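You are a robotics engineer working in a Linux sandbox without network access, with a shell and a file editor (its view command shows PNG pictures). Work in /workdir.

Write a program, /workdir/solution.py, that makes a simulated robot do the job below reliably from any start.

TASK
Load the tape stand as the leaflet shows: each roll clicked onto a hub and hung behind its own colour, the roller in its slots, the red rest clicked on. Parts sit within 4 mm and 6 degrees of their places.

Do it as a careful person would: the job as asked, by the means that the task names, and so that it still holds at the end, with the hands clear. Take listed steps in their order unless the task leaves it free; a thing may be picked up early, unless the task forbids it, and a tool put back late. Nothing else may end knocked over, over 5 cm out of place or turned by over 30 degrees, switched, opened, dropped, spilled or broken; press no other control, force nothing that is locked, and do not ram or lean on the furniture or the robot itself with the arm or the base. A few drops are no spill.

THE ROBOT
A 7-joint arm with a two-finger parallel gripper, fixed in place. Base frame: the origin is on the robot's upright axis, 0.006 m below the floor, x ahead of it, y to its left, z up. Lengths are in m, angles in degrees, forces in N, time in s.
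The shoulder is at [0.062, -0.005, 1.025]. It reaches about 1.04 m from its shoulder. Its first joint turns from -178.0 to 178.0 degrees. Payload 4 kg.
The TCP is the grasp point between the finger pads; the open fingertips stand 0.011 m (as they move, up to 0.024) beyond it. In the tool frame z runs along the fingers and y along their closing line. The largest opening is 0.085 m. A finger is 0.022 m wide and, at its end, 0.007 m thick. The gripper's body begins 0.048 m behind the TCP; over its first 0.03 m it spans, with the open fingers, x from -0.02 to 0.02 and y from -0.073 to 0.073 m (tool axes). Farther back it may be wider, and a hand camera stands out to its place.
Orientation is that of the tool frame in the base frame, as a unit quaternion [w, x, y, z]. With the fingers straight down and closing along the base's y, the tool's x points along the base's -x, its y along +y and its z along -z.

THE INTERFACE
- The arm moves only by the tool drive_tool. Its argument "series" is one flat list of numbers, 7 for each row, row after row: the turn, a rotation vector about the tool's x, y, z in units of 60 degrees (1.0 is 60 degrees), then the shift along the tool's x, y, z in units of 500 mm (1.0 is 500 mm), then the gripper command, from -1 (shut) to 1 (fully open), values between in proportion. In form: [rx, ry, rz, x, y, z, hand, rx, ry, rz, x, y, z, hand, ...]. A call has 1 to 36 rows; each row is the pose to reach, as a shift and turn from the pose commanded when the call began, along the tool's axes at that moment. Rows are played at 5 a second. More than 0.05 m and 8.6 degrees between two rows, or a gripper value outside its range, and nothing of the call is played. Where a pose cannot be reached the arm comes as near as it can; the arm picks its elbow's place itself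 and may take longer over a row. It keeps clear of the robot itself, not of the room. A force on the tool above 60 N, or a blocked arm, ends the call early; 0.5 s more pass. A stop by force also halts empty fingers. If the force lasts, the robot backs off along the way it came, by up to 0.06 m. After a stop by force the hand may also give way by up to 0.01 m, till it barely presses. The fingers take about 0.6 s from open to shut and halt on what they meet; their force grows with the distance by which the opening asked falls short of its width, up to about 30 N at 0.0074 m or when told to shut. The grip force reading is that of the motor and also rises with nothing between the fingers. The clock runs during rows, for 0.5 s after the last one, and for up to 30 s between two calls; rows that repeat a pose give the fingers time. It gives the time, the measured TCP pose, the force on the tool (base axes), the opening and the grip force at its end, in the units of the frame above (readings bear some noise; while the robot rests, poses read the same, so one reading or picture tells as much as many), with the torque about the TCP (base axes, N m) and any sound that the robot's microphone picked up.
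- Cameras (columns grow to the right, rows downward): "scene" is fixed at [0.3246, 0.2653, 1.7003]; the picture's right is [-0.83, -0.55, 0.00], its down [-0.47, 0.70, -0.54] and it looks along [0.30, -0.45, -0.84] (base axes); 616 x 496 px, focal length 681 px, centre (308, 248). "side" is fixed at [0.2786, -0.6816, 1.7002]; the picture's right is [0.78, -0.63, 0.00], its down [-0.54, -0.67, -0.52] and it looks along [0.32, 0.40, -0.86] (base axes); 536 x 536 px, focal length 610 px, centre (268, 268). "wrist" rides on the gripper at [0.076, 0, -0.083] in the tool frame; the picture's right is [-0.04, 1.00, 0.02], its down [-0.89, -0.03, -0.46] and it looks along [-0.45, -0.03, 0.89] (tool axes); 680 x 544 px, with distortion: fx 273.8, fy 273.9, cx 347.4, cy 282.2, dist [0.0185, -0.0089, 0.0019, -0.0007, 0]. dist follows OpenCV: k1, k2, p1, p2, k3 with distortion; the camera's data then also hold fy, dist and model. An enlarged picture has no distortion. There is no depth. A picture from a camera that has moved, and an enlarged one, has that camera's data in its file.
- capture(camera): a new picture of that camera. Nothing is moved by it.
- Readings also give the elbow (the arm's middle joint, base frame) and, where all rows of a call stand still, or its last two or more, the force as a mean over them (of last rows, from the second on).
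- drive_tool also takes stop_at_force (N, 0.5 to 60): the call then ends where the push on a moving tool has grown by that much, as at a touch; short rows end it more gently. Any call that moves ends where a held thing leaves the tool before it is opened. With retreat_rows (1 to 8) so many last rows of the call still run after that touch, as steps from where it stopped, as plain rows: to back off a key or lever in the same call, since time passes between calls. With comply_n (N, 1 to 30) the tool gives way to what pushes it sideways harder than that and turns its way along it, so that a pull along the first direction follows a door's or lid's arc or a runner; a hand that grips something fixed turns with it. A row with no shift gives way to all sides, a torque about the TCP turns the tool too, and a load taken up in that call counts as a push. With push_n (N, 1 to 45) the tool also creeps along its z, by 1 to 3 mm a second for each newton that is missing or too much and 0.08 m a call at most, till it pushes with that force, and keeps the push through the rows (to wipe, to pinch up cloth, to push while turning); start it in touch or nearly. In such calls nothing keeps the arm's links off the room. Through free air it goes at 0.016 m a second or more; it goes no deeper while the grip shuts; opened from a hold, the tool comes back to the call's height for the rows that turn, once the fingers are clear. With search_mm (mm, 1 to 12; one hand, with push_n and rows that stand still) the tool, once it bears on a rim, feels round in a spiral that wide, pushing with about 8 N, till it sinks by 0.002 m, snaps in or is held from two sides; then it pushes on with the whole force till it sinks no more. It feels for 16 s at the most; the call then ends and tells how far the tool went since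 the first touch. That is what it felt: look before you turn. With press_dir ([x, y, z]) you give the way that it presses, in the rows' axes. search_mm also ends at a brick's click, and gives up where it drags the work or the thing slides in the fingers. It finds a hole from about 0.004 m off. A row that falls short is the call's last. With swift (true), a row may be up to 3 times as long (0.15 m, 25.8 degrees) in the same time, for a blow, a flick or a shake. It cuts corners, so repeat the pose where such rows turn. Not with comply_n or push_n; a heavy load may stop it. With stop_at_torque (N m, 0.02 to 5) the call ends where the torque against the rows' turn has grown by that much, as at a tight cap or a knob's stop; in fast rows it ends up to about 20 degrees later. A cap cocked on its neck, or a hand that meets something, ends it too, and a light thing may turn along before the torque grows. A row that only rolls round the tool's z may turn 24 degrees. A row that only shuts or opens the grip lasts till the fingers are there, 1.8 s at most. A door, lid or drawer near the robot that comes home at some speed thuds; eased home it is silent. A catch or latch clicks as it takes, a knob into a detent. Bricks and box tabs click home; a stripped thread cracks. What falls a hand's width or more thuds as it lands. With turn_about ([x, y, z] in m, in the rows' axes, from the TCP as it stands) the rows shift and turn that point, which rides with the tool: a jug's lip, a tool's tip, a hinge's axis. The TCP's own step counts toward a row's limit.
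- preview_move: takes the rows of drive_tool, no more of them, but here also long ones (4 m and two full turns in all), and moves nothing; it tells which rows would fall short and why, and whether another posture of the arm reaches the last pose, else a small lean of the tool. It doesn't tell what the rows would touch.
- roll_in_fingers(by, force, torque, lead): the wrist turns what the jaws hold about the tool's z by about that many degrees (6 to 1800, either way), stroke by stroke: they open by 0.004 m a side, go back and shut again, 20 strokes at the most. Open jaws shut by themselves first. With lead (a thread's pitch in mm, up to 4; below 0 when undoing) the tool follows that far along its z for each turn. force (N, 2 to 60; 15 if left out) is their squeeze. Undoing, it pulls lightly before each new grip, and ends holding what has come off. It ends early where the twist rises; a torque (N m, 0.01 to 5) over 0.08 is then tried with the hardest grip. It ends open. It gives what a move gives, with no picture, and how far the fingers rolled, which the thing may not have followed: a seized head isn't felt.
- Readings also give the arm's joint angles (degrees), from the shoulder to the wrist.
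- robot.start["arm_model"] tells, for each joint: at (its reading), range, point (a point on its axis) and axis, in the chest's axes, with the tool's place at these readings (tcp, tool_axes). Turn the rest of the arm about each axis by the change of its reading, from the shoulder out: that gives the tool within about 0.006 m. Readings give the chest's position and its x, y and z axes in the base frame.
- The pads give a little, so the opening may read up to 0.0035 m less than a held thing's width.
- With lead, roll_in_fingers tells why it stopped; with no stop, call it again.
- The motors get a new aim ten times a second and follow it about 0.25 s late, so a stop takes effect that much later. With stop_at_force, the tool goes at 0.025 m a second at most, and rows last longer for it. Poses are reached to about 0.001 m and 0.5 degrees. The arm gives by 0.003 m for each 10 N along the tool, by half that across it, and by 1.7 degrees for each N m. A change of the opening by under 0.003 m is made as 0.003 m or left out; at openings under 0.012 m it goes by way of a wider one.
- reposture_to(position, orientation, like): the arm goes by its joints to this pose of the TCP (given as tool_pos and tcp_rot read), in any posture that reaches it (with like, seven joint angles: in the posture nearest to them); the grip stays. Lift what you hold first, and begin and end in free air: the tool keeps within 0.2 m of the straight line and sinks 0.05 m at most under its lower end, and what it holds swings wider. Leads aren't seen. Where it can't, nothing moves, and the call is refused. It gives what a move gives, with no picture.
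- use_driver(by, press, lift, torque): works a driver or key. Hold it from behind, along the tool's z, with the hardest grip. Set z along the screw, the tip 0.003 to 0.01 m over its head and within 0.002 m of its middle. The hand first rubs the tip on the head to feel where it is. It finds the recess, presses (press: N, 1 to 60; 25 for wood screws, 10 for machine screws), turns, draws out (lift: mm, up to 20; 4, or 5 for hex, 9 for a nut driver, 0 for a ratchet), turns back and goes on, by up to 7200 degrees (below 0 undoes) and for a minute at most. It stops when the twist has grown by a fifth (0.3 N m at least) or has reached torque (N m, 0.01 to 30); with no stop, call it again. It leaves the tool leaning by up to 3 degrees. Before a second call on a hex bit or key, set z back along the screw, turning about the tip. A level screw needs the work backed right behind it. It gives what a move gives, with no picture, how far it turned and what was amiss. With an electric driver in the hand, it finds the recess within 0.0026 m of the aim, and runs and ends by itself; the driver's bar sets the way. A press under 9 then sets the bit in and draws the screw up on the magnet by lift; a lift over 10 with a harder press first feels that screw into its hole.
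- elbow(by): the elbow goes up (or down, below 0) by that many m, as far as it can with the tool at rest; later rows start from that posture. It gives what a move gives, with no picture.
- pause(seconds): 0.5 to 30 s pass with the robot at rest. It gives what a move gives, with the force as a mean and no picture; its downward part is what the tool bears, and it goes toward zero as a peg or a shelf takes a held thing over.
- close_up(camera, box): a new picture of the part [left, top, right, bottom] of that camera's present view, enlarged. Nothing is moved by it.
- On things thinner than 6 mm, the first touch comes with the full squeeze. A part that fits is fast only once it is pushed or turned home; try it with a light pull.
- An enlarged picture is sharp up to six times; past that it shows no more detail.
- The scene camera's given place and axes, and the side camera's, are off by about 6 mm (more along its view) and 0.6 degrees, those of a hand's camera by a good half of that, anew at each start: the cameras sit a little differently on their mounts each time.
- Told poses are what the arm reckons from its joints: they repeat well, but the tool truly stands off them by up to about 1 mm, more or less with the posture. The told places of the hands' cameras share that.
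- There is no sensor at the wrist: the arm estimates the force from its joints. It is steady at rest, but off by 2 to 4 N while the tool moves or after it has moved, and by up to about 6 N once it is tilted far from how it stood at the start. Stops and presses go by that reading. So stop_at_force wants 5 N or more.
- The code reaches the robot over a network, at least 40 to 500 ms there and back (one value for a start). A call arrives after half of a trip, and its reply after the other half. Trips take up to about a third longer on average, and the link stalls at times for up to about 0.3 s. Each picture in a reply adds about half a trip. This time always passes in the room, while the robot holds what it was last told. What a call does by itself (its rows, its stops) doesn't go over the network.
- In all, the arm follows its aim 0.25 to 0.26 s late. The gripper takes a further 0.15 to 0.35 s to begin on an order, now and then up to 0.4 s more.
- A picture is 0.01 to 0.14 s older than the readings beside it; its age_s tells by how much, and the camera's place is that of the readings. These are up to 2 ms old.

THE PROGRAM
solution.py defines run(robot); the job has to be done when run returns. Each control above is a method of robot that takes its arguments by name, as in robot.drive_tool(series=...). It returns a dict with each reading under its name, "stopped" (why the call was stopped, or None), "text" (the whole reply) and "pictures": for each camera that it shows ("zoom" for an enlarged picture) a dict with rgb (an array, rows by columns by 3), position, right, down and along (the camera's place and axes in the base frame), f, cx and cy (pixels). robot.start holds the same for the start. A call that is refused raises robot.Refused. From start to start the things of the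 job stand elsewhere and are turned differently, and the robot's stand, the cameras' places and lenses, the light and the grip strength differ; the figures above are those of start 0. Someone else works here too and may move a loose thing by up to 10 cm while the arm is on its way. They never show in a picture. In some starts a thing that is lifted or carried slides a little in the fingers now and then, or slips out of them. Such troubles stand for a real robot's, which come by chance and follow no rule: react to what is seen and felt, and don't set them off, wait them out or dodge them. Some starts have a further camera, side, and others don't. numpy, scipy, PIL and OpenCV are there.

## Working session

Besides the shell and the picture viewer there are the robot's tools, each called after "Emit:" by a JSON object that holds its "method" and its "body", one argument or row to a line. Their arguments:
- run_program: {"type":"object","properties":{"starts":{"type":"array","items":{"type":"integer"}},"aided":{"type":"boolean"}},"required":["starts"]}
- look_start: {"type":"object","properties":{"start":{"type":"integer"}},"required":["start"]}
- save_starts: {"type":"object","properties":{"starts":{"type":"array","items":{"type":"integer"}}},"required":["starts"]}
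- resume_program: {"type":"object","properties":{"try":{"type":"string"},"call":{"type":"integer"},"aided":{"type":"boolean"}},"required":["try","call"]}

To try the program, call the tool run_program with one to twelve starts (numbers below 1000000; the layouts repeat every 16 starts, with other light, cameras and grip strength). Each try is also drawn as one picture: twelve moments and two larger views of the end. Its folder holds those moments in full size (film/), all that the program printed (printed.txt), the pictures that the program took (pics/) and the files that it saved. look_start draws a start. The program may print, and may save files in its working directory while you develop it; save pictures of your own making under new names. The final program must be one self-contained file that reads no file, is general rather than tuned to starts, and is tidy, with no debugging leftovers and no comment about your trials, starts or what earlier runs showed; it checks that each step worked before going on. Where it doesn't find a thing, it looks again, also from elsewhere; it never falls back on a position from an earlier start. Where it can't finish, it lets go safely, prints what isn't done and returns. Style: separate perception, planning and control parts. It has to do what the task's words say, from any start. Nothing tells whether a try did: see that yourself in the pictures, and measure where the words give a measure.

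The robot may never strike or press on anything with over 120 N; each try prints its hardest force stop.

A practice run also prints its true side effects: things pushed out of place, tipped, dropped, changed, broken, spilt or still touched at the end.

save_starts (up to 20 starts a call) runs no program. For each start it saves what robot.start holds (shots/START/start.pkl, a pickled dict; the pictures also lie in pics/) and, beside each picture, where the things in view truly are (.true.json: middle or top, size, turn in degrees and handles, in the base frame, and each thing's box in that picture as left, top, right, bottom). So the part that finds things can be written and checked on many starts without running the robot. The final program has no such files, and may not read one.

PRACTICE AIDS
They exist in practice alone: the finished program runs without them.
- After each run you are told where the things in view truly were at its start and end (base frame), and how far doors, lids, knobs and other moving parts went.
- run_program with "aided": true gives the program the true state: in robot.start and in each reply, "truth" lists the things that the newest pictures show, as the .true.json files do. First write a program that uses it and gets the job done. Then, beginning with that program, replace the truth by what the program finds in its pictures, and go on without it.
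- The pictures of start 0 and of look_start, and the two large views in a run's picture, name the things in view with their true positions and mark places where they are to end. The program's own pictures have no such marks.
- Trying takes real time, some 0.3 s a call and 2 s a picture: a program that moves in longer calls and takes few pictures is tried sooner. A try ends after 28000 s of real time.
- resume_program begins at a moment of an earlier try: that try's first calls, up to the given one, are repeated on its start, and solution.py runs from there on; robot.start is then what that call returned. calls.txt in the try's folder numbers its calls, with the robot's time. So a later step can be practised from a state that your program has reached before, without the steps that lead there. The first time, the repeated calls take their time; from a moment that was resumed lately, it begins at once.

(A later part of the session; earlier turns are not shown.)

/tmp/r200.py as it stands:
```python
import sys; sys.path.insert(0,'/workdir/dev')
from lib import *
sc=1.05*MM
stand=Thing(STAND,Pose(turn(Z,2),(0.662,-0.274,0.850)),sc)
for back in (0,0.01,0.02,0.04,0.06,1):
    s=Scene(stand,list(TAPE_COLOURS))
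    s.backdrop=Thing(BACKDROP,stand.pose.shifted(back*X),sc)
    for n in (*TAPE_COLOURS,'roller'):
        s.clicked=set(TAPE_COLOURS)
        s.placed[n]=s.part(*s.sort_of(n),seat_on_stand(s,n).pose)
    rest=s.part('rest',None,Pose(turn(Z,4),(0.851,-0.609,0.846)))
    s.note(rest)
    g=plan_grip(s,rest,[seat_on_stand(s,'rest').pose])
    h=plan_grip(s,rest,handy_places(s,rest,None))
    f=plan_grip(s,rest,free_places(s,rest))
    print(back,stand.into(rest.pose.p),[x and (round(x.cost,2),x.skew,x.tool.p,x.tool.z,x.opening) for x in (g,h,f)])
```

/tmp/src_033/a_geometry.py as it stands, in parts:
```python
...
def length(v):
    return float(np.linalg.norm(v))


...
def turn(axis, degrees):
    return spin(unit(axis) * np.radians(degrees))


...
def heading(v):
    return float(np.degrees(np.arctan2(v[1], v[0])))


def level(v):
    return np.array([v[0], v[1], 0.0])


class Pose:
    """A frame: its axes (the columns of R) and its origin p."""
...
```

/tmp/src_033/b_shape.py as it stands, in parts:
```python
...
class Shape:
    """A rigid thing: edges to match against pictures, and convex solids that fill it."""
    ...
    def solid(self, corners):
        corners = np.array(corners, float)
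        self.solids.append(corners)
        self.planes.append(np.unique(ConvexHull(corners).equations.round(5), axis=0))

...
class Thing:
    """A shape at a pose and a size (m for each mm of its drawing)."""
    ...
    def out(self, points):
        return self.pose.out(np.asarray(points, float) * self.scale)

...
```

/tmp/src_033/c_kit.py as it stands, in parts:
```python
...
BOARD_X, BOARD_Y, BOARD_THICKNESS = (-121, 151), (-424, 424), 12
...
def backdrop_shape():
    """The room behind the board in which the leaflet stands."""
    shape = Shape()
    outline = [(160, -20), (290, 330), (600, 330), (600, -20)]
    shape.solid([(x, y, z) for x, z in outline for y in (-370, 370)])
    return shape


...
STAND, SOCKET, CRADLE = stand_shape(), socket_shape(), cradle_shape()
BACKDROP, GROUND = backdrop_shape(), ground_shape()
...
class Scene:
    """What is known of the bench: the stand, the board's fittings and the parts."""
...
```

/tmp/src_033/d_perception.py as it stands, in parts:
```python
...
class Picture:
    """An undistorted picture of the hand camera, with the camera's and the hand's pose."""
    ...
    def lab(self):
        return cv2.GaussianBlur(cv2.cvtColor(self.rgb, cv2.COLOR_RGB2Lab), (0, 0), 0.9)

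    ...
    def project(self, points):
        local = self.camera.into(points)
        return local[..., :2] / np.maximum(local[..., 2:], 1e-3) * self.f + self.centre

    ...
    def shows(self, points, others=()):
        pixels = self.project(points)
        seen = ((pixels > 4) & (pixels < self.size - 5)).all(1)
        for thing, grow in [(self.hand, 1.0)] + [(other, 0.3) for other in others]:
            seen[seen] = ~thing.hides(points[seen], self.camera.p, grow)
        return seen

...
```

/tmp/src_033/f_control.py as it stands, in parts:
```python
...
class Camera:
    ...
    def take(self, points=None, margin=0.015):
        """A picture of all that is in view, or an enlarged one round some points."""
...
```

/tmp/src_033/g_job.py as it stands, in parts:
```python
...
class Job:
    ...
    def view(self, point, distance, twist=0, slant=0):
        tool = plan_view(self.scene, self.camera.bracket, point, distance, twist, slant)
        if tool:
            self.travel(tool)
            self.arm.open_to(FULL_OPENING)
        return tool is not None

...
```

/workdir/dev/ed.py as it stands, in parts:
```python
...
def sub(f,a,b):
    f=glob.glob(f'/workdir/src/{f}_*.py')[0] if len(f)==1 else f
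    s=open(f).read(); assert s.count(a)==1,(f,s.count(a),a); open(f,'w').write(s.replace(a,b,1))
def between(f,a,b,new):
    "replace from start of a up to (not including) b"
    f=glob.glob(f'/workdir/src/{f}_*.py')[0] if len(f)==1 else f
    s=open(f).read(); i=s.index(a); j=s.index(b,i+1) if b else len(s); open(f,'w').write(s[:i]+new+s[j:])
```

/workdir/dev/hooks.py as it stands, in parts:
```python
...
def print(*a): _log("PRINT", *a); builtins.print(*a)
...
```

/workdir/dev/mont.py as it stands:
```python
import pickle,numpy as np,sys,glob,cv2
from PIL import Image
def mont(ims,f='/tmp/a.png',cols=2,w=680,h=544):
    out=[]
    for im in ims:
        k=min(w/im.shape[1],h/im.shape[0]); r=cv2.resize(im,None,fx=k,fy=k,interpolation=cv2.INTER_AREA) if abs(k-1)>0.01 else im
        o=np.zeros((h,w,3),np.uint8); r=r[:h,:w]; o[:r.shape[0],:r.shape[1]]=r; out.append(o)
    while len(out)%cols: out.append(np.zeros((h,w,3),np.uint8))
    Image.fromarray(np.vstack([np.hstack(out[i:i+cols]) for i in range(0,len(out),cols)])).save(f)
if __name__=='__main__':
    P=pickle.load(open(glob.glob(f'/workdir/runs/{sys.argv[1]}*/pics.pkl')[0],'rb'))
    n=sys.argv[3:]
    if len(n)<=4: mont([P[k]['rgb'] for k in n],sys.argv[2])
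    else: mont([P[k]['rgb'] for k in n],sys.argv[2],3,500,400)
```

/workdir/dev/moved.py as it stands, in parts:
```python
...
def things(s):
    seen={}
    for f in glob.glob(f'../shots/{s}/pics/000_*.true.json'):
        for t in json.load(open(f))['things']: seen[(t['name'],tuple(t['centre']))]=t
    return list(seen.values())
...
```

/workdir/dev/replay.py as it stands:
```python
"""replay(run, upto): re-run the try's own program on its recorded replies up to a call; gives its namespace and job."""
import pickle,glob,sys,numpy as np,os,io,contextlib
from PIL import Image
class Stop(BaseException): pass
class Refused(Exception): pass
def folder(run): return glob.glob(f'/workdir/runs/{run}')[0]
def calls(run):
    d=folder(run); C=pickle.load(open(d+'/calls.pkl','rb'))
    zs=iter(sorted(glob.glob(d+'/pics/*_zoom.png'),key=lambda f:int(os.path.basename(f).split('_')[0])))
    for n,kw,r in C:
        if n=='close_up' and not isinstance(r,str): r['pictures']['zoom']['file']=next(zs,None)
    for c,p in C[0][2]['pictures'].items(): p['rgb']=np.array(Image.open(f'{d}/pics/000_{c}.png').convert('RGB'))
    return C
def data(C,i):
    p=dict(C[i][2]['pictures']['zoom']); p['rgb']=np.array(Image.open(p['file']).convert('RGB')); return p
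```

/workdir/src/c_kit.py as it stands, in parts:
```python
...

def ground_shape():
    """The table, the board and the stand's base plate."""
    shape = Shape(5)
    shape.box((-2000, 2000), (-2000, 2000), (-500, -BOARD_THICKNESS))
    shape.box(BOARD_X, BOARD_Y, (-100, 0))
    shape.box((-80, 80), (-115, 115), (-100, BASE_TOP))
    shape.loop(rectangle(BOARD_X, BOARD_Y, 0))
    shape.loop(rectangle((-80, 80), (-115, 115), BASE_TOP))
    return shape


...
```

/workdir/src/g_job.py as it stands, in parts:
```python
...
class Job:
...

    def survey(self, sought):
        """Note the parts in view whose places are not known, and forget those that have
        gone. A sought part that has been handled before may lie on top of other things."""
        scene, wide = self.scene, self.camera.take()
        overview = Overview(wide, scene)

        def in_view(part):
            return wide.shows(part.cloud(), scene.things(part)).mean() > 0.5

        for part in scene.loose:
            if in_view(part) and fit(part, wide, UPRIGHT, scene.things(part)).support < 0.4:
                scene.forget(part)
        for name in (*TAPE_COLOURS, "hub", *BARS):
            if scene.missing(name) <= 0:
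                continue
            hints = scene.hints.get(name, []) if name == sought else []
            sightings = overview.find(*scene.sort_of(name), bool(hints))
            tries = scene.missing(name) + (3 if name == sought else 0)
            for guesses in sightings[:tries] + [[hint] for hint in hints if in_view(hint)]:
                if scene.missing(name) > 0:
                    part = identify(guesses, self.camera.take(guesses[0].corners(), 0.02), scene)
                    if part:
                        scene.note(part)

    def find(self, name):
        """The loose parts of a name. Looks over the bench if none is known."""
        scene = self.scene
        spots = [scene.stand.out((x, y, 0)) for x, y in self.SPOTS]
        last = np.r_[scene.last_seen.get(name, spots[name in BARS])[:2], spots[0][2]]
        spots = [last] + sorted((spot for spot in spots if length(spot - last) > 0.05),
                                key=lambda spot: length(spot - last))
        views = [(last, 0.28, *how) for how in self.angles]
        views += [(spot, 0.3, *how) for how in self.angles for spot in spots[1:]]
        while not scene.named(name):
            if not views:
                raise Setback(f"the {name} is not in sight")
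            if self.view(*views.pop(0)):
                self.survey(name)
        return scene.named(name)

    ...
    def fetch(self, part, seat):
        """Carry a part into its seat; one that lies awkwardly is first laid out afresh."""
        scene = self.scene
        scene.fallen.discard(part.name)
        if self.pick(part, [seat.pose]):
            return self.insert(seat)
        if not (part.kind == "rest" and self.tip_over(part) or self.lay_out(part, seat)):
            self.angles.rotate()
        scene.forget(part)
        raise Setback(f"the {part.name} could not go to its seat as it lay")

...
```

View /tmp/m.png

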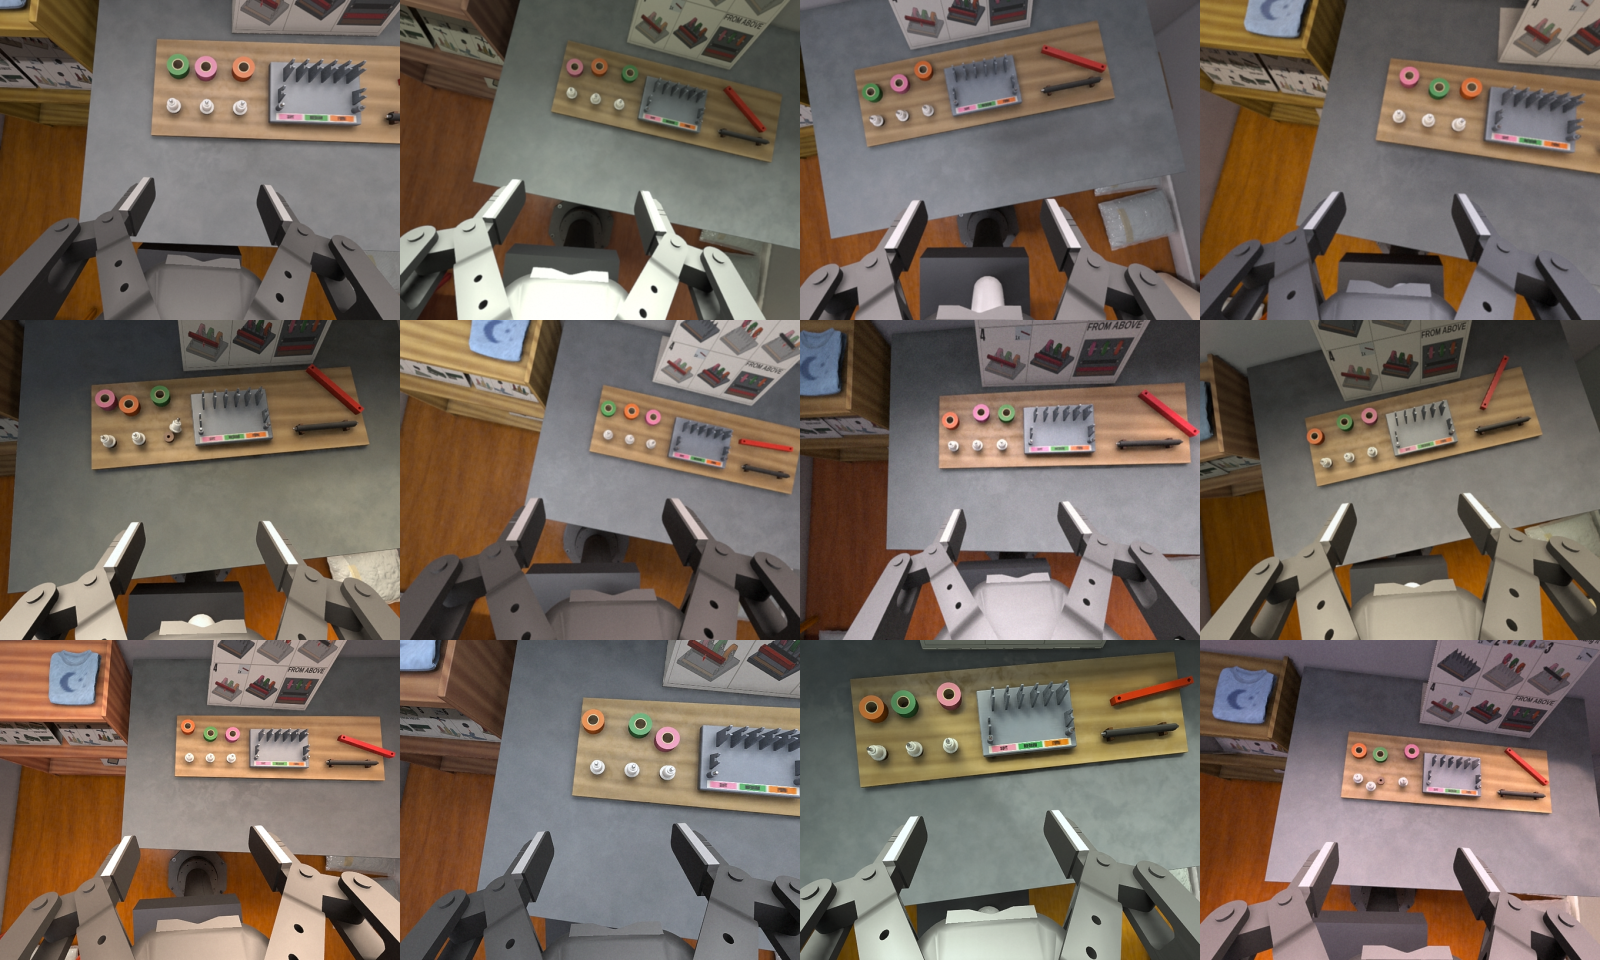

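```bash
cd /workdir && cat src/b_shape.py; sed -n 1,260p src/d_perception.py
```

```text
# ======================================================================================
# Shapes. The kit is drawn in mm at its nominal size; its real size is measured.
# ======================================================================================

class Shape:
    """A rigid thing: edges to match against pictures, and convex solids that fill it."""

    def __init__(self, spacing=2.1):
        self.spacing = spacing
        self.points, self.tangents = np.zeros((0, 3)), np.zeros((0, 3))
        self.cylinders, self.solids, self.planes = [], [], []

    def add_edges(self, points, tangents):
        self.points = np.vstack([self.points, points])
        self.tangents = np.vstack([self.tangents, tangents])

    def along(self, a, b):
        a, b = np.asarray(a, float), np.asarray(b, float)
        n = max(1, int(length(b - a) / self.spacing))
        return a + np.outer((np.arange(n) + 0.5) / n, b - a), np.tile(unit(b - a), (n, 1))

    def line(self, a, b):
        self.add_edges(*self.along(a, b))

    def loop(self, corners):
        for a, b in zip(corners, np.roll(corners, -1, axis=0)):
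            self.line(a, b)

    @staticmethod
    def spokes(n):
        t = np.arange(n) * 2 * np.pi / n
        return np.stack([np.cos(t), np.sin(t), 0 * t], 1)

    def ring(self, centre, radius):
        spokes = self.spokes(max(10, int(2 * np.pi * radius / self.spacing)))
        self.add_edges(centre + radius * spokes, np.cross(Z, spokes))

    def solid(self, corners):
        corners = np.array(corners, float)
        self.solids.append(corners)
        self.planes.append(np.unique(ConvexHull(corners).equations.round(5), axis=0))

    def box(self, xs, ys, zs):
        self.solid(list(itertools.product(xs, ys, zs)))

    def drum(self, radius, z0, z1, at=(0, 0)):
        self.solid(np.vstack([radius * self.spokes(20) + (*at, z) for z in (z0, z1)]))

    def cylinder(self, radius, z0, z1, at=(0, 0)):
        for z in (z0, z1):
            self.ring((*at, z), radius)
        self.cylinders.append((np.array([*at, z0]), np.array([*at, z1]), radius))
        self.drum(radius, z0, z1, at)

    def include(self, other, offset):
        self.add_edges(other.points + offset, other.tangents)
        self.cylinders += [(a + offset, b + offset, r) for a, b, r in other.cylinders]
        for corners in other.solids:
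            self.solid(corners + offset)

    def corners(self):
        return np.vstack(self.solids)

    @cached_property
    def cloud(self):
        """Points spread thinly over the shape, for clearance checks."""
        sides = [self.edges_from(eye)[0] for eye in (1e4 * X, 1e4 * Y)]
        points = np.vstack([self.corners()] + sides)
        return points[np.unique((points / 4).round(), axis=0, return_index=True)[1]]

    def edges_from(self, eye):
        """Points and tangents of the sharp edges and of the cylinders' outlines."""
        parts = [(self.points, self.tangents)]
        for a, b, radius in self.cylinders:
            toward = level(eye - a)
            if length(toward) > 1.5 * radius:
                c = radius / length(toward)
                for s in (np.sqrt(1 - c * c), -np.sqrt(1 - c * c)):
                    side = radius * (c * unit(toward) + s * np.cross(Z, unit(toward)))
                    parts.append(self.along(a + side, b + side))
        return np.vstack([p for p, _ in parts]), np.vstack([t for _, t in parts])

    def hides(self, points, eye, grow):
        """Which of the points have one of the solids between themselves and the eye."""
        hidden = np.zeros(len(points), bool)
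        for planes in self.planes:
            here = points @ planes[:, :3].T + planes[:, 3] - grow
            there = planes[:, :3] @ eye + planes[:, 3] - grow
            if there.max() < 0:
                continue
            crossing = here / (here - there + 1e-12)
            enter = np.where(here > there, crossing, 0).max(1)
            leave = np.where(here <= there, crossing, 1).min(1)
            hidden |= np.maximum(enter, 0) < np.minimum(leave, 1)
        return hidden

    def distance(self, points):
        """About how far each point lies outside the shape."""
        return np.min([(points @ p[:, :3].T + p[:, 3]).max(1) for p in self.planes], axis=0)


class Thing:
    """A shape at a pose and a size (m for each mm of its drawing)."""

    def __init__(self, shape, pose, scale, kind=None, colour=None):
        self.shape, self.pose, self.scale = shape, pose, scale
        self.kind, self.colour, self.name = kind, colour, colour or kind

    def at(self, pose):
        return Thing(self.shape, pose, self.scale, self.kind, self.colour)

    def out(self, points):
        return self.pose.out(np.asarray(points, float) * self.scale)

    def into(self, points):
        return self.pose.into(points) / self.scale

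    def corners(self):
        return self.out(self.shape.corners())

    def cloud(self):
        return self.out(self.shape.cloud)

    def hides(self, points, eye, grow):
        return self.shape.hides(self.into(points), self.into(eye), grow)

    def distance(self, points):
        return self.shape.distance(self.into(points)) * self.scale

    def bottom(self):
        return self.corners()[:, 2].min()


# ======================================================================================
# Perception
# ======================================================================================

# How far a fit may stray from its guess (mm, degrees), and how far it seeks edges (mm).
Leeway = namedtuple("Leeway", "shift height tilt yaw reach")
ROUGH = Leeway(10, 5, 8, 10, 7)
RESTING = Leeway(10, 1, 0.2, 10, 7)
CLOSE = Leeway(4, 4, 5, 5, 4)
UPRIGHT = Leeway(2, 0.5, 0.1, 0.3, 4)
FLAT = Leeway(30, 30, 0.3, 5, 8)

Fit = namedtuple("Fit", "thing support")
CONVINCING = 0.55  # The support from which a fit counts as a sighting.
CONFIRMING = 0.45  # The support from which a fit confirms a pose that was expected.


def told_camera(data):
    u, _, vt = np.linalg.svd(np.stack([data["right"], data["down"], data["along"]], 1))
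    return Pose(u @ vt, data["position"])


class Picture:
    """An undistorted picture of the hand camera, with the camera's and the hand's pose."""

    def __init__(self, data, bracket, correction, opening):
        self.rgb = np.asarray(data["rgb"], np.float32) / 255
        self.size = np.array(self.rgb.shape[1::-1])
        self.f, self.centre = data["f"], np.array([data["cx"], data["cy"]]) - 0.5
        self.told = told_camera(data)
        self.camera = self.told @ correction
        self.hand = hand_at(self.told @ bracket.inverse(), opening)

    @cached_property
    def lab(self):
        return cv2.GaussianBlur(cv2.cvtColor(self.rgb, cv2.COLOR_RGB2Lab), (0, 0), 0.9)

    @cached_property
    def faintest_edge(self):
        grain = np.median(np.linalg.norm(np.diff(self.lab[::4], axis=1), axis=2))
        return max(0.7, 1.8 * float(grain))

    @cached_property
    def burnt_out(self):
        """Where the picture is too bright to show edges."""
        lightness = self.lab[..., 0]
        return lightness > max(85, np.percentile(lightness[::3, ::3], 99.5) - 3)

    def project(self, points):
        local = self.camera.into(points)
        return local[..., :2] / np.maximum(local[..., 2:], 1e-3) * self.f + self.centre

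    def rays(self, pixels):
        xy = (np.asarray(pixels, float) - self.centre) / self.f
        return np.concatenate([xy, np.ones_like(xy[..., :1])], -1) @ self.camera.R.T

    def on_level(self, pixels, height):
        """Where the pixels' rays meet a level plane."""
        rays = self.rays(pixels)
        drop = height - self.camera.p[2]
        return self.camera.p + rays * drop / np.minimum(rays[..., 2:], -1e-3)

    def pixels_per_mm(self, point):
        return self.f * MM / max(self.camera.into(point)[2], 0.03)

    def shows(self, points, others=()):
        pixels = self.project(points)
        seen = ((pixels > 4) & (pixels < self.size - 5)).all(1)
        for thing, grow in [(self.hand, 1.0)] + [(other, 0.3) for other in others]:
            seen[seen] = ~thing.hides(points[seen], self.camera.p, grow)
        return seen

    def sample(self, image, points, others=()):
        """An image's values at those of some points that are in view."""
        columns, rows = self.project(points[self.shows(points, others)]).round().astype(int).T
        return image[rows, columns]

    def outlines(self, thing, solids=None):
        return [cv2.convexHull(np.clip(self.project(thing.out(c)), -5e3, 5e3).astype(np.float32))
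                for c in (thing.shape.solids if solids is None else solids)]


def paint(mask, outlines, value=1, origin=(0, 0)):
    for outline in outlines:
        corners = ((outline - origin) * 16).round().astype(np.int32)
        cv2.fillConvexPoly(mask, corners, value, cv2.LINE_8, 4)
    return mask


def disc(radius):
    return cv2.getStructuringElement(cv2.MORPH_ELLIPSE, (2 * max(1, round(radius)) + 1,) * 2)


# ---- Fitting a shape's edges to a picture ----

def visible_edges(thing, picture, others):
    """Edge points that the picture should show, with their pixels and normals."""
    eye = thing.into(picture.camera.p)
    points, tangents = thing.shape.edges_from(eye)
    seen = picture.shows(thing.out(points), others)
    seen[seen] = ~thing.shape.hides(points[seen], eye, -0.12)
    points, tangents = points[seen], tangents[seen]
    pixels = picture.project(thing.out(points))
    along = unit(picture.project(thing.out(points + 0.1 * tangents)) - pixels)
    return points, pixels, along[:, ::-1] * (1, -1)


def edge_profiles(picture, pixels, normals, radius):
    """The strength of edges along each normal, in half-pixel steps."""
    steps = np.arange(-np.ceil(radius) - 1, np.ceil(radius) + 1.1, 0.5)
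    colours = 0
    for aside in (-1.7, 0, 1.7):
        middles = pixels + aside * normals[:, ::-1] * (1, -1)
        grid = (middles[:, None] + steps[:, None] * normals[:, None]).astype(np.float32)
        colours = colours + cv2.remap(picture.lab, grid, None, cv2.INTER_CUBIC,
                                      borderMode=cv2.BORDER_REPLICATE) / 3
    strength = np.linalg.norm(colours[:, 2:] - colours[:, :-2], axis=2)
    return steps[1:-1], strength / picture.faintest_edge


def best_shift(picture, pixels, normals, radius):
    """The shift in the picture that puts most of the points on edges."""
    steps, strength = edge_profiles(picture, pixels, normals, radius)
    votes = cv2.GaussianBlur(np.log(np.clip(strength, 1, 6)), (0, 1), max(1.0, radius / 6))
    grid = np.linspace(-radius, radius, 25)
    shifts = np.array([s for s in itertools.product(grid, grid) if np.hypot(*s) <= radius])
    columns = ((normals @ shifts.T - steps[0]) * 2).round().astype(int)
    return shifts[np.take_along_axis(votes, columns, 1).sum(0).argmax()]


def nearest_edges(picture, pixels, normals, radius):
    """For each point, the offset of the likeliest edge along its normal, and a weight."""
    steps, strength = edge_profiles(picture, pixels, normals, radius)
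    before, here, after = strength[:, :-2], strength[:, 1:-1], strength[:, 2:]
    nearness = np.exp(-(steps[1:-1] / radius) ** 2)
    score = np.where((here > before) & (here >= after) & (here > 1), here ** 0.5 * nearness, 0)
    pick = np.arange(len(pixels)), score.argmax(1)
    a, b, c = before[pick], here[pick], after[pick]
    offsets = steps[1:-1][pick[1]] + 0.25 * (a - c) / np.minimum(a - 2 * b + c, -1e-6)
    found = score[pick] > 0
    return np.where(found, offsets, 0), np.where(found, np.minimum(b / 3, 1), 0)


def marks_an_end(kind, points):
    """Which edge points of a bar tell its place along its length."""
    x, y, z = abs(points).T
    return z > 88 if kind == "roller" else (y > 106.7) | (x < BAR_HALF_WIDTH - 1)


def fit(thing, picture, leeway, others=()):
    """Move a thing until its edges lie on the picture's. Support is the share that do."""
    guess = thing.pose
    spread = np.r_[np.radians([leeway.tilt, leeway.tilt, leeway.yaw]),
                   MM * np.array([leeway.shift, leeway.shift, leeway.height])]

    def moved(state):
        change = state * spread
        return thing.at(Pose(spin(change[:3]) @ guess.R, guess.p + change[3:]))

    zoom = picture.pixels_per_mm(guess.p)
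    reach, state = max(3.0, leeway.reach * zoom), np.zeros(6)
    for stage, share in enumerate((0.5, 0.5, 0.4, 0.3, 0.2, 0.15, 0.1, 0.07, 0)):
        points, pixels, normals = visible_edges(moved(state), picture, others)
        if len(points) < 15:
            return Fit(thing, 0.0)
        if stage == 0:
            pixels = pixels + best_shift(picture, pixels, normals, reach)
        radius = max(2.5, share * reach)
        offsets, weights = nearest_edges(picture, pixels, normals, radius)

        def misses(state):
            shown = picture.project(moved(state).out(points))
            return ((shown - pixels) * normals).sum(1) - offsets

        miss = misses(state)
        J = np.stack([(misses(state + 1e-4 * e) - miss) / 1e-4 for e in np.eye(6)], 1)
        left = offsets
        for _ in range(5):
            w = weights / (1 + (left / (0.25 * radius)) ** 2) * 2 / radius
            step = -np.linalg.solve(J.T @ (J * w[:, None]) + np.eye(6), J.T @ (w * miss) + state)
            left = miss + J @ step
        state = state + step
    agree = (weights > 0) & (abs(left) < max(0.8, 0.22 * zoom))
    excused = ~agree & picture.burnt_out[tuple(pixels.round().astype(int).T[::-1])]
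    support = agree.sum() / (len(points) - 0.7 * excused.sum() + 15)
    if thing.kind in BARS:
        ends = marks_an_end(thing.kind, points)
        support = min(support, 1.6 * agree[ends].sum() / (ends.sum() + 10))
    elif thing.colour:  # Seen edge-on, a roll's long sides alone would fit any bar.
        support = min(support, np.linalg.eigvalsh(normals[agree].T @ normals[agree])[0] / 30)
    return Fit(moved(state), float(support))


def best_fit(guesses, picture, leeways, others=(), enough=0.8, doubt=lambda thing: 0):
    """The best fit from some guesses with some leeways, the likelier ones first. Promising
    fits are repeated while they improve. The doubt about a pose counts against its support."""
    best = Fit(None, -np.inf)
    for leeway, guess in itertools.product(leeways, guesses):
        result, before = fit(guess, picture, leeway, others), 0.22
        while result.support > before + 0.03:
            again, before = fit(result.thing, picture, leeway, others), result.support
            result = again if again.support > before - 0.03 else result
        support = result.support - doubt(result.thing)
        if support > best.support + 0.04:
            best = Fit(result.thing, support)
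        if best.support > enough:
            break
    return best


# ---- The stand ----

def green_patches(picture):
    """Green bars shaped like a field of the label, longest first: middle, direction and
    length of each, as they would be on a level plane 1 m under the camera."""
    rgb = cv2.GaussianBlur(picture.rgb, (0, 0), 0.7) + 0.02
    grey = rgb[rgb.min(2) > 0.7 * rgb.max(2)]
    rgb = rgb / (np.median(grey, 0) if len(grey) else 1)
    green = (rgb[..., 1] > 1.14 * np.maximum(rgb[..., 0], rgb[..., 2])).astype(np.uint8)
    green = cv2.morphologyEx(green, cv2.MORPH_CLOSE, disc(3))
    patches = []
    for contour in cv2.findContours(green, cv2.RETR_EXTERNAL, cv2.CHAIN_APPROX_NONE)[0]:
        if cv2.contourArea(contour) < 40:
            continue
        flat = picture.on_level(contour[:, 0], picture.camera.p[2] - 1)
        middle, (a, b), degrees = cv2.minAreaRect(flat[:, :2].astype(np.float32))
        if 2.5 * min(a, b) < max(a, b) < 7 * min(a, b):
            patches.append((np.r_[middle, flat[0, 2]], degrees + 90 * (a < b), max(a, b)))
    return sorted(patches, key=lambda patch: -patch[2])


def stand_guesses(picture, scale):
    """For each green field, the stands of a given size that would show it, with their labels
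    facing us. A field that would be far away is part of a drawing on the leaflet."""
    guesses, eye = [], picture.camera.p
    for middle, direction, size in green_patches(picture):
        field = eye + (middle - eye) * 58.4 * scale / size
        R = max((turn(Z, direction + side) for side in (90, -90)), key=lambda R: R[:, 0] @ field)
        if length(field - eye) < 1:
            guesses.append([Thing(STAND, Pose(R, field - R @ (LABEL_X, y, BASE_TOP) * scale), scale)
                            for y in (0, BAY_PITCH, -BAY_PITCH)])
    return guesses[:5]


def find_stand(picture, scale):
    guesses = sum(stand_guesses(picture, scale), [])
    best = best_fit(guesses, picture, (FLAT,), enough=0.7)
    return best.thing if best.support > CONFIRMING else None


def calibrate(sightings):
    """From (picture, stand) pairs: the stand's true pose and size, the error of the
    camera's told pose, and the worst disagreement that remains (mm)."""
    last = sightings[-1][1]

    def unpack(v):
        stand = Thing(STAND, Pose(turn(Z, v[3]), v[:3] * MM), v[4] * MM / 100)
        return stand, Pose(spin(np.radians(v[5:8])), v[8:] * MM)
```

```bash
cd /workdir/dev && cat > leaf.py <<'EOF'
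from lib import *
import json
from PIL import Image
from moved import things
def true_stand(s):
    T=things(s%16); rl=[t for t in T if 'roller' in t['name']][0]; k=rl['size'][2]/200; Rs=turn(Z,rl['yaw'])
    return Thing(STAND,Pose(Rs,rl['centre']-Rs@np.array([-55,-280,15])*k),k)
def wides(run):
    w=json.load(open(run+'/pics/000_wrist.json')); out=[]
    br=Pose(turn(Y,-27)@turn(Z,90),(0.076,0,-0.083))
    for f in sorted(glob.glob(run+'/pics/*_zoom.json')):
        d=json.load(open(f))
        if d['f']<1.05*w['f']:
            d['rgb']=np.array(Image.open(f[:-4]+'png').convert('RGB')); out.append(Picture(d,br,Pose(),0.085))
    return out
def rect(p,stand,z=-12):
    xs,ys=np.arange(330,120,-1.),np.arange(400,-400,-1.)
    G=np.stack(np.broadcast_arrays(xs[:,None],ys[None],z),-1)
    return (cv2.remap(p.rgb,p.project(stand.out(G)).astype(np.float32),None,cv2.INTER_CUBIC).clip(0,1)*255).astype(np.uint8)
if __name__=='__main__':
    ims=[]
    for s in range(200,212):
        st=true_stand(s); W=wides(f'../runs/033_start{s}')
        foot=st.out([(185,y,-12) for y in range(-340,341,20)])
        print(s,len(W),[round(p.shows(foot).mean(),2) for p in W][:10])
        ims.append(rect(W[0],st))
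    mont(ims,'/tmp/a.png',2,800,214)
EOF
OMP_NUM_THREADS=1 python leaf.py
```

```text
200 34 [np.float64(0.86), np.float64(0.0), np.float64(0.57), np.float64(0.54), np.float64(0.31), np.float64(0.49), np.float64(0.57), np.float64(0.31), np.float64(0.49), np.float64(0.54)]
201 0 []Traceback (most recent call last):
  File "/workdir/dev/leaf.py", line 26, in <module>
    ims.append(rect(W[0],st))
                    ~^^^
IndexError: list index out of range
```

View /tmp/a.png

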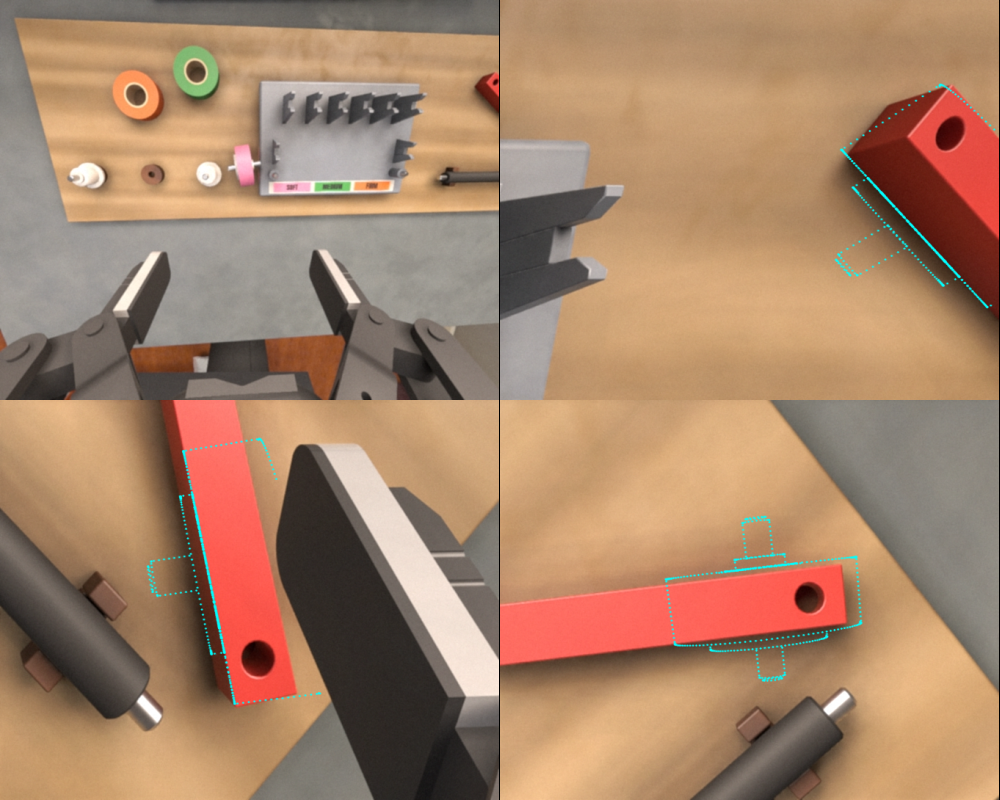

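```bash
cd /workdir/dev && sed -i "s#w=json.load(open(run+'/pics/000_wrist.json'))#w=json.load(open(sorted(glob.glob(run+'/pics/*_zoom.json'))[0]))#; s#round(p.shows(foot).mean(),2)#round(float(p.shows(foot).mean()),2)#" leaf.py && OMP_NUM_THREADS=1 python leaf.py
```

```text
200 34 [0.86, 0.0, 0.57, 0.54, 0.31, 0.49, 0.57, 0.31, 0.49, 0.54]
201 3 [1.0, 0.37, 0.37]
202 6 [1.0, 0.37, 0.63, 0.0, 0.43, 0.54]
203 4 [0.77, 0.54, 0.46, 0.71]
204 5 [1.0, 0.6, 0.43, 0.0, 0.54]
205 4 [1.0, 0.0, 0.51, 0.49]
206 4 [1.0, 0.34, 0.54, 0.8]
207 4 [1.0, 0.6, 0.49, 0.83]
208 3 [1.0, 0.54, 0.69]
209 4 [0.69, 0.09, 0.54, 0.71]
210 6 [1.0, 0.17, 0.37, 0.57, 0.29, 0.17]
211 4 [1.0, 0.69, 0.54, 0.46]
```

View /tmp/a.png

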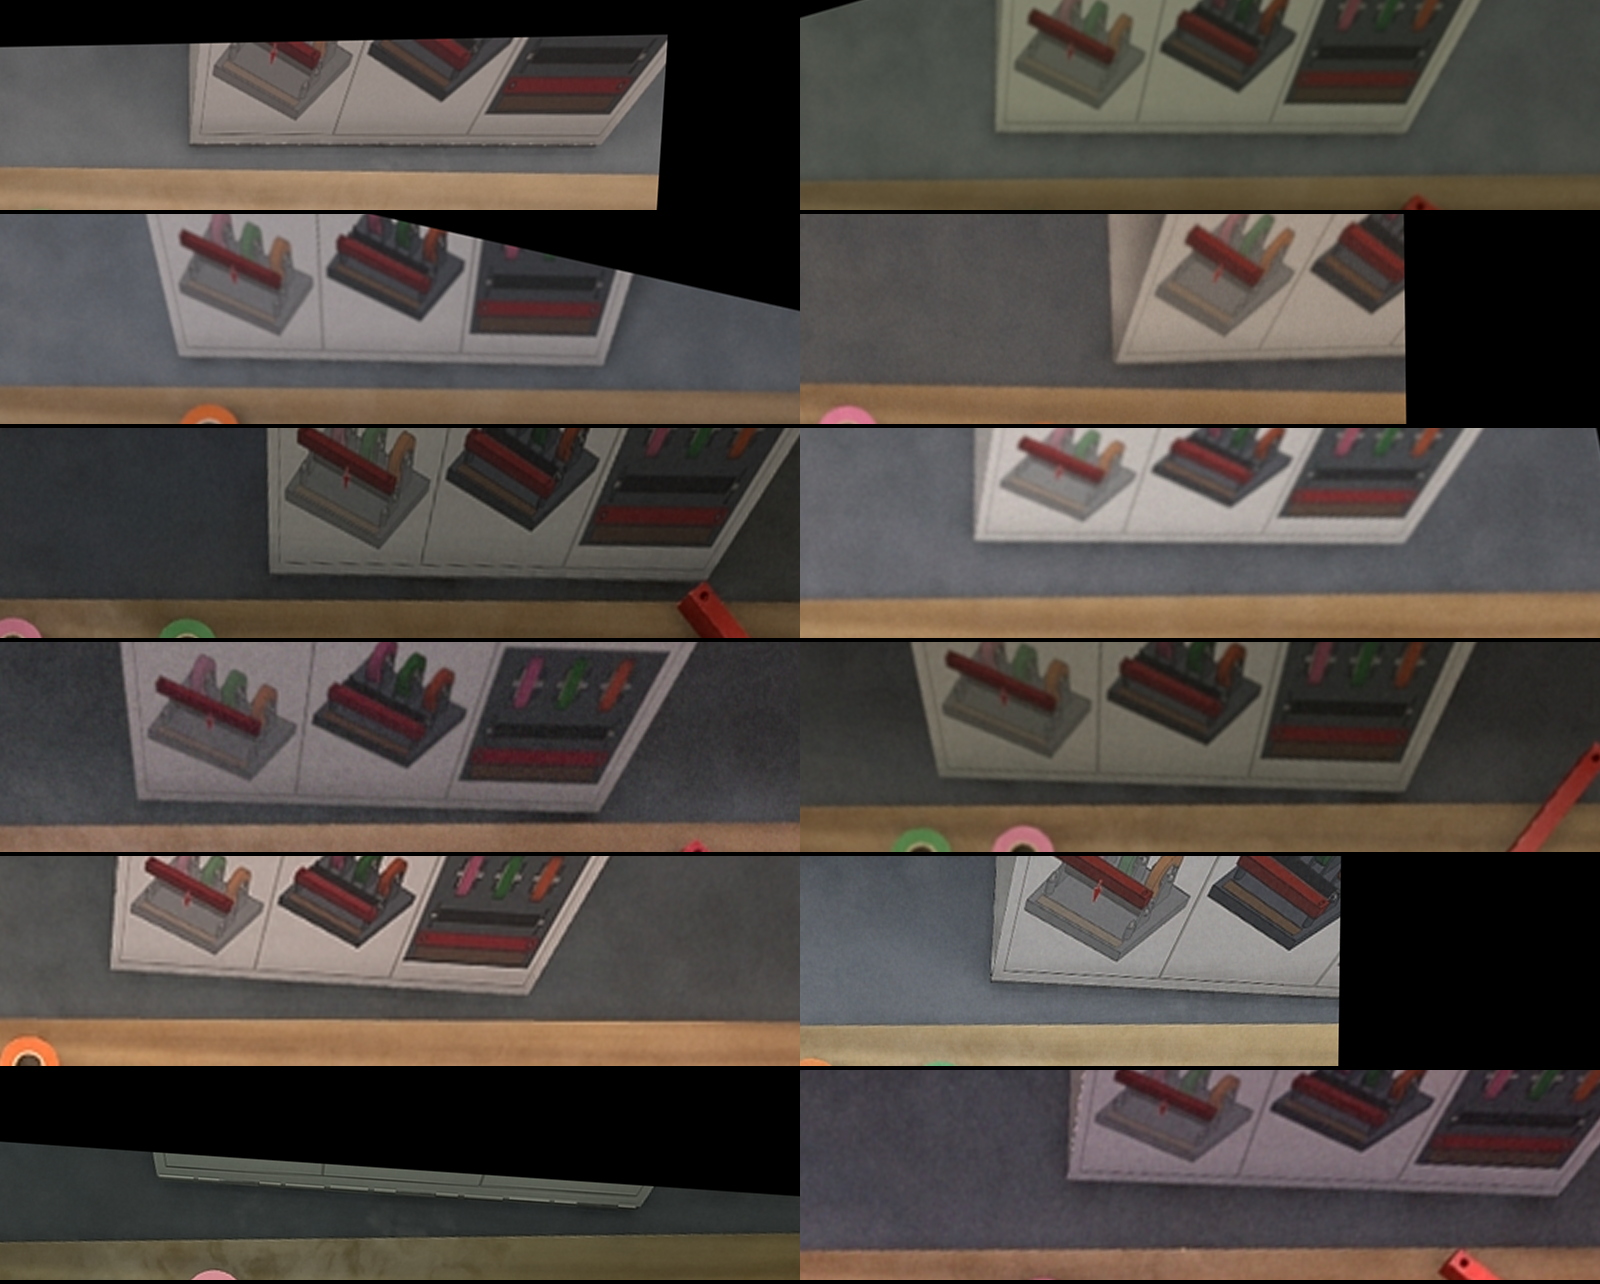

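```bash
cd /workdir && grep -n -i "backdrop" src/*.py; cat dev/ed.py; sed -n 260,312p src/d_perception.py; grep -n -B6 -A10 "backdrop" src/d_perception.py | head -70
```

```text
src/c_kit.py:119:def backdrop_shape():
src/c_kit.py:169:BACKDROP, GROUND = backdrop_shape(), ground_shape()
src/c_kit.py:213:        self.ground, self.backdrop, self.cradle = (
src/c_kit.py:214:            Thing(shape, stand.pose, stand.scale) for shape in (GROUND, BACKDROP, CRADLE))
src/d_perception.py:324:        free &= ~scene.backdrop.hides(points, picture.camera.p, -12)
src/e_planning.py:71:                   self.scene.backdrop.distance(corners).min())
import glob
def sub(f,a,b):
    f=glob.glob(f'/workdir/src/{f}_*.py')[0] if len(f)==1 else f
    s=open(f).read(); assert s.count(a)==1,(f,s.count(a),a); open(f,'w').write(s.replace(a,b,1))
def between(f,a,b,new):
    "replace from start of a up to (not including) b"
    f=glob.glob(f'/workdir/src/{f}_*.py')[0] if len(f)==1 else f
    s=open(f).read(); i=s.index(a); j=s.index(b,i+1) if b else len(s); open(f,'w').write(s[:i]+new+s[j:])
        return stand, Pose(spin(np.radians(v[5:8])), v[8:] * MM)

    def disagreements(v):
        stand, correction = unpack(v)
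        for picture, seen in sightings:
            local = picture.camera.inverse() @ seen.pose
            pose = picture.told @ correction @ Pose(local.R, local.p * stand.scale / seen.scale)
            middle = (0, 0, 30)
            yield ((stand.at(pose).out(middle) - stand.out(middle)) / MM,
                   turn_of(pose.R @ stand.pose.R.T))

    def residuals(v):
        terms = [np.r_[shift / 0.35, degrees / 0.08] for shift, degrees in disagreements(v)]
        return np.concatenate(terms + [v[5:8] / 0.3, v[8:] / 3])

    start = np.r_[last.pose.p / MM, heading(last.pose.x), last.scale * 100 / MM, np.zeros(6)]
    best = least_squares(residuals, start).x
    return *unpack(best), max(length(shift) for shift, _ in disagreements(best))


def read_label(sightings):
    """The colours of the three bays, from left to right, from (picture, stand) pairs."""
    field = np.array([(LABEL_X + x, y, BASE_TOP) for x in (-4, 0, 4) for y in (-26, -23, 23, 26)])
    colours = [np.vstack([picture.sample(picture.rgb, stand.out(field + y * Y))
                          for picture, stand in sightings]) for y in (BAY_PITCH, 0, -BAY_PITCH)]
    if min(map(len, colours)) < 4:
        return None
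    r, g, b = np.array([colour.mean(0) for colour in colours]).T + 0.02
    green = int(np.argmax(g / r))
    pink, orange = sorted({0, 1, 2} - {green}, key=lambda i: g[i] / b[i])
    return [name for _, name in sorted(zip((pink, green, orange), TAPE_COLOURS))]


# ---- Loose parts ----

class Overview:
    """Finds loose parts in a wide picture by their colours and silhouettes."""

    WOOD = np.array([0.66, 0.53, 0.35], np.float32)

    # From strict to lenient: a range of hues, the least saturation, the least red over green.
    TINTS = {"pink": [(-50, 12, 0.2, 1.6), (-50, 12, 0.2, 1.38), (-60, 20, 0.1, 1.1)],
             "red": [(-15, 15, 0.4, 1.6), (-15, 15, 0.4, 1.38), (-15, 24, 0.15, 1.1)],
             "orange": [(13, 33, 0.53, 1.6), (13, 33, 0.53, 1.38), (13, 30, 0.4, 1.3)]}

    def __init__(self, picture, scene):
        self.picture, self.scene = picture, scene
        board = [(x, y, 0) for x in range(-110, 150, 15) for y in range(-410, 420, 15)
                 if abs(y) > 135 or abs(x) > 95]
        wood = picture.sample(picture.rgb, scene.stand.out(board))
        gain = self.WOOD / np.maximum(np.median(wood, 0), 0.02) if len(wood) > 3 else 1
        self.rgb = cv2.GaussianBlur(picture.rgb * gain, (0, 0), 0.7) + 0.005
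        self.zoom = picture.f * scene.scale / (picture.camera.p[2] - scene.stand.pose.p[2])
318-        width, height = picture.size
319-        grid = np.stack(np.meshgrid(np.arange(2, width, 5), np.arange(2, height, 5)), -1)
320-        points = picture.on_level(grid.reshape(-1, 2), stand.pose.p[2])
321-        local = stand.into(points)
322-        free = (abs(local[:, 0] + 60) < 400) & (abs(local[:, 1]) < 620)
323-        free &= ~picture.hand.hides(points, picture.camera.p, 2)
324:        free &= ~scene.backdrop.hides(points, picture.camera.p, -12)
325-        usable = cv2.resize(free.reshape(grid.shape[:2]).astype(np.uint8), (width, height),
326-                            interpolation=cv2.INTER_NEAREST)
327-        plate, fittings = STAND.solids[0], STAND.solids[1:]
328-        label = rectangle((-80, LABEL_X + 11), (-104, 104), BASE_TOP)
329-        fixed = paint(np.zeros_like(usable), picture.outlines(stand, [plate]))
330-        paint(fixed, picture.outlines(stand, [rectangle((-75, 75), (-110, 110), BASE_TOP)]), 0)
331-        paint(fixed, picture.outlines(stand, fittings + [label]))
332-        for thing in scene.placed.values():
333-            paint(fixed, picture.outlines(thing))
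334-        return (usable > 0) & (cv2.dilate(fixed, disc(1)) == 0)
```

```bash
cd /workdir/dev && python - <<'EOF'
from ed import *
between('c','def backdrop_shape():','def ground_shape','''def backdrop_shape(right=(168, -362, 0), left=(168, 362, 0)):
    """The room that the leaflet takes up, from the two ends of its foot. Till those are
    measured, it is all the room behind the board."""
    shape, axes = Shape(), turn(Z, heading(np.subtract(left, right)) - 90)
    outline = [(-8, -20), (122, 330), (432, 330), (432, -20)]
    shape.solid([level(end) + axes @ (x, y, z)
                 for x, z in outline for end, y in ((right, -8), (left, 8))])
    return shape


''')
sub('d','''# ---- Loose parts ----
''','''def find_leaflet(picture, scene):
    """The ends of the leaflet's foot in the stand's frame: the longest light edge on the table
    behind the board. Where it runs out of view, it is taken to go on."""
    xs, ys = np.meshgrid(np.arange(100, 320, 2), np.arange(-400, 401, 4), indexing="ij")
    grid = np.stack([xs, ys, np.full_like(xs, 1 - BOARD_THICKNESS)], -1)
    points = scene.stand.out(grid)
    seen = picture.shows(points.reshape(-1, 3), [scene.ground, *scene.things()]).reshape(xs.shape)
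    shade = np.log(5 + cv2.remap(picture.lab[..., 0], picture.project(points).astype(np.float32),
                                 None, cv2.INTER_LINEAR))
    votes = np.clip((shade[4:] - shade[:-4] - 0.06) / 0.1, -0.3, 1)
    votes[~(seen[4:] & seen[:-4])] = 0.001
    best, ends, columns = 0, None, np.arange(xs.shape[1])
    for row, slope in itertools.product(range(28, len(votes) - 28), np.linspace(-28, 28, 57)):
        rows = row + np.linspace(-slope, slope, len(columns)).round().astype(int)
        total = np.r_[0, votes[rows, columns].cumsum()]
        last = (total - np.minimum.accumulate(total)).argmax()
        first = total[:last + 1].argmin()
        if total[last] - total[first] > best:
            best = total[last] - total[first]
            ends = grid[rows + 2, columns][[first, last - 1]]
    return ends if best > 55 and length(ends[1] - ends[0]) > 390 else None


# ---- Loose parts ----
''')
sub('g','''    def survey(self, sought):''','''    def measure_leaflet(self):
        """See where the leaflet stands, so that the room beside it can be searched and used."""
        stand = self.scene.stand
        if self.scene.backdrop.shape is BACKDROP and self.view(stand.out((170, 0, 0)), 0.38, 0, 25):
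            foot = find_leaflet(self.camera.take(), self.scene)
            if foot is not None:
                self.scene.backdrop = Thing(backdrop_shape(*foot), stand.pose, stand.scale)

    def survey(self, sought):''')
sub('g','''            if not views:
''','''            if not views:
                self.measure_leaflet()
''')
sub('g','''            self.angles.rotate()
''','''            self.angles.rotate()
            self.measure_leaflet()
''')
EOF
cat > leaf2.py <<'EOF'
from leaf import *
import re,collections
R=collections.defaultdict(list)
for run in sorted(glob.glob('../runs/0*_start*')):
    s=int(run.split('start')[1].split('_')[0]); n=int(run.split('/')[-1][:3])
    if n not in (13,14,21,22,33): continue
    fs=sorted(glob.glob(run+'/pics/*_zoom.json'))
    if not fs: continue
    d=json.load(open(fs[0])); d['rgb']=np.array(Image.open(fs[0][:-4]+'png').convert('RGB'))
    p=Picture(d,Pose(turn(Y,-27)@turn(Z,90),(0.076,0,-0.083)),Pose(),0.085)
    e=find_leaflet(p,Scene(true_stand(s),None))
    R[s%16].append(None if e is None else e[:,:2].ravel().tolist())
for k in sorted(R): print(k,R[k])
EOF
OMP_NUM_THREADS=1 python leaf2.py
sed -i 's/for back in (0,0.01,0.02,0.04,0.06,1):/for back in (0,10,20,30):/; s/s.backdrop=Thing(BACKDROP,stand.pose.shifted(back\*X),sc)/s.backdrop=Thing(backdrop_shape((186,-200+back,0),(186,209,0)),stand.pose,sc)/' /tmp/r200.py; OMP_NUM_THREADS=1 python /tmp/r200.py
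```

```text
0 [[190, -140, 214, 288], [194, -132, 214, 288]]
1 [[174, -400, 202, 204], [176, -400, 204, 208]]
2 [[194, -240, 228, 244], [194, -248, 218, 240], [196, -244, 220, 244]]
3 [[196, -352, 210, 136], [212, -372, 222, 132], [208, -364, 216, 132]]
4 [[190, -148, 174, 292], [198, -144, 176, 296], [178, -136, 166, 296]]
5 [[178, -212, 178, 204], [174, -208, 182, 208], [162, -400, 178, 204]]
6 [[208, -212, 196, 252], [208, -204, 186, 256], [210, -204, 192, 256], [206, -204, 184, 248]]
7 [[224, -272, 172, 176], [230, -284, 180, 168], [228, -284, 180, 168], [218, -272, 174, 168], [224, -272, 178, 172]]
8 [[186, -400, 192, 212], [194, -212, 190, 208], [200, -212, 192, 212], [198, -212, 194, 212], [190, -204, 186, 208]]
9 [[200, -216, 200, 204], [204, -204, 204, 212], [198, -216, 202, 200], [202, -212, 198, 204]]
10 [[180, -200, 182, 220], [188, -204, 188, 220], [180, -204, 188, 224]]
11 [[198, -400, 172, 88], [210, -400, 182, 80], [194, -400, 180, 88]]
12 [None, [190, -320, 196, 128], [182, -312, 184, 132]]
13 [[216, -200, 214, 236], [214, -208, 210, 228], [220, -212, 216, 228]]
14 [[168, -212, 178, 260], [168, -212, 180, 256], [166, -216, 174, 256], [164, -204, 174, 264]]
15 [[168, -196, 184, 264], [170, -196, 180, 260], [168, -200, 188, 264], [184, -208, 198, 264]]
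0 [ 168.7557 -325.1352   -3.8095] [(np.float64(7.1), 57, array([ 0.8387, -0.5398,  0.8669]), array([ 0.65  , -0.3603, -0.6691]), 0.085), (np.float64(7.1), 57, array([ 0.8387, -0.5398,  0.8669]), array([ 0.65  , -0.3603, -0.6691]), 0.085), (np.float64(7.1), 57, array([ 0.8387, -0.5398,  0.8669]), array([ 0.65  , -0.3603, -0.6691]), 0.085)]
10 [ 168.7557 -325.1352   -3.8095] [(np.float64(7.07), 57, array([ 0.8387, -0.5398,  0.8669]), array([ 0.65  , -0.3603, -0.6691]), 0.085), (np.float64(7.07), 57, array([ 0.8387, -0.5398,  0.8669]), array([ 0.65  , -0.3603, -0.6691]), 0.085), (np.float64(7.07), 57, array([ 0.8387, -0.5398,  0.8669]), array([ 0.65  , -0.3603, -0.6691]), 0.085)]
20 [ 168.7557 -325.1352   -3.8095] [(np.float64(7.07), 57, array([ 0.8387, -0.5398,  0.8669]), array([ 0.65  , -0.3603, -0.6691]), 0.085), (np.float64(7.07), 57, array([ 0.8387, -0.5398,  0.8669]), array([ 0.65  , -0.3603, -0.6691]), 0.085), (np.float64(7.07), 57, array([ 0.8387, -0.5398,  0.8669]), array([ 0.65  , -0.3603, -0.6691]), 0.085)]
30 [ 168.7557 -325.1352   -3.8095] [(np.float64(7.07), 57, array([ 0.8387, -0.5398,  0.8669]), array([ 0.65  , -0.3603, -0.6691]), 0.085), (np.float64(7.07), 57, array([ 0.8387, -0.5398,  0.8669]), array([ 0.65  , -0.3603, -0.6691]), 0.085), (np.float64(7.07), 57, array([ 0.8387, -0.5398,  0.8669]), array([ 0.65  , -0.3603, -0.6691]), 0.085)]
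```

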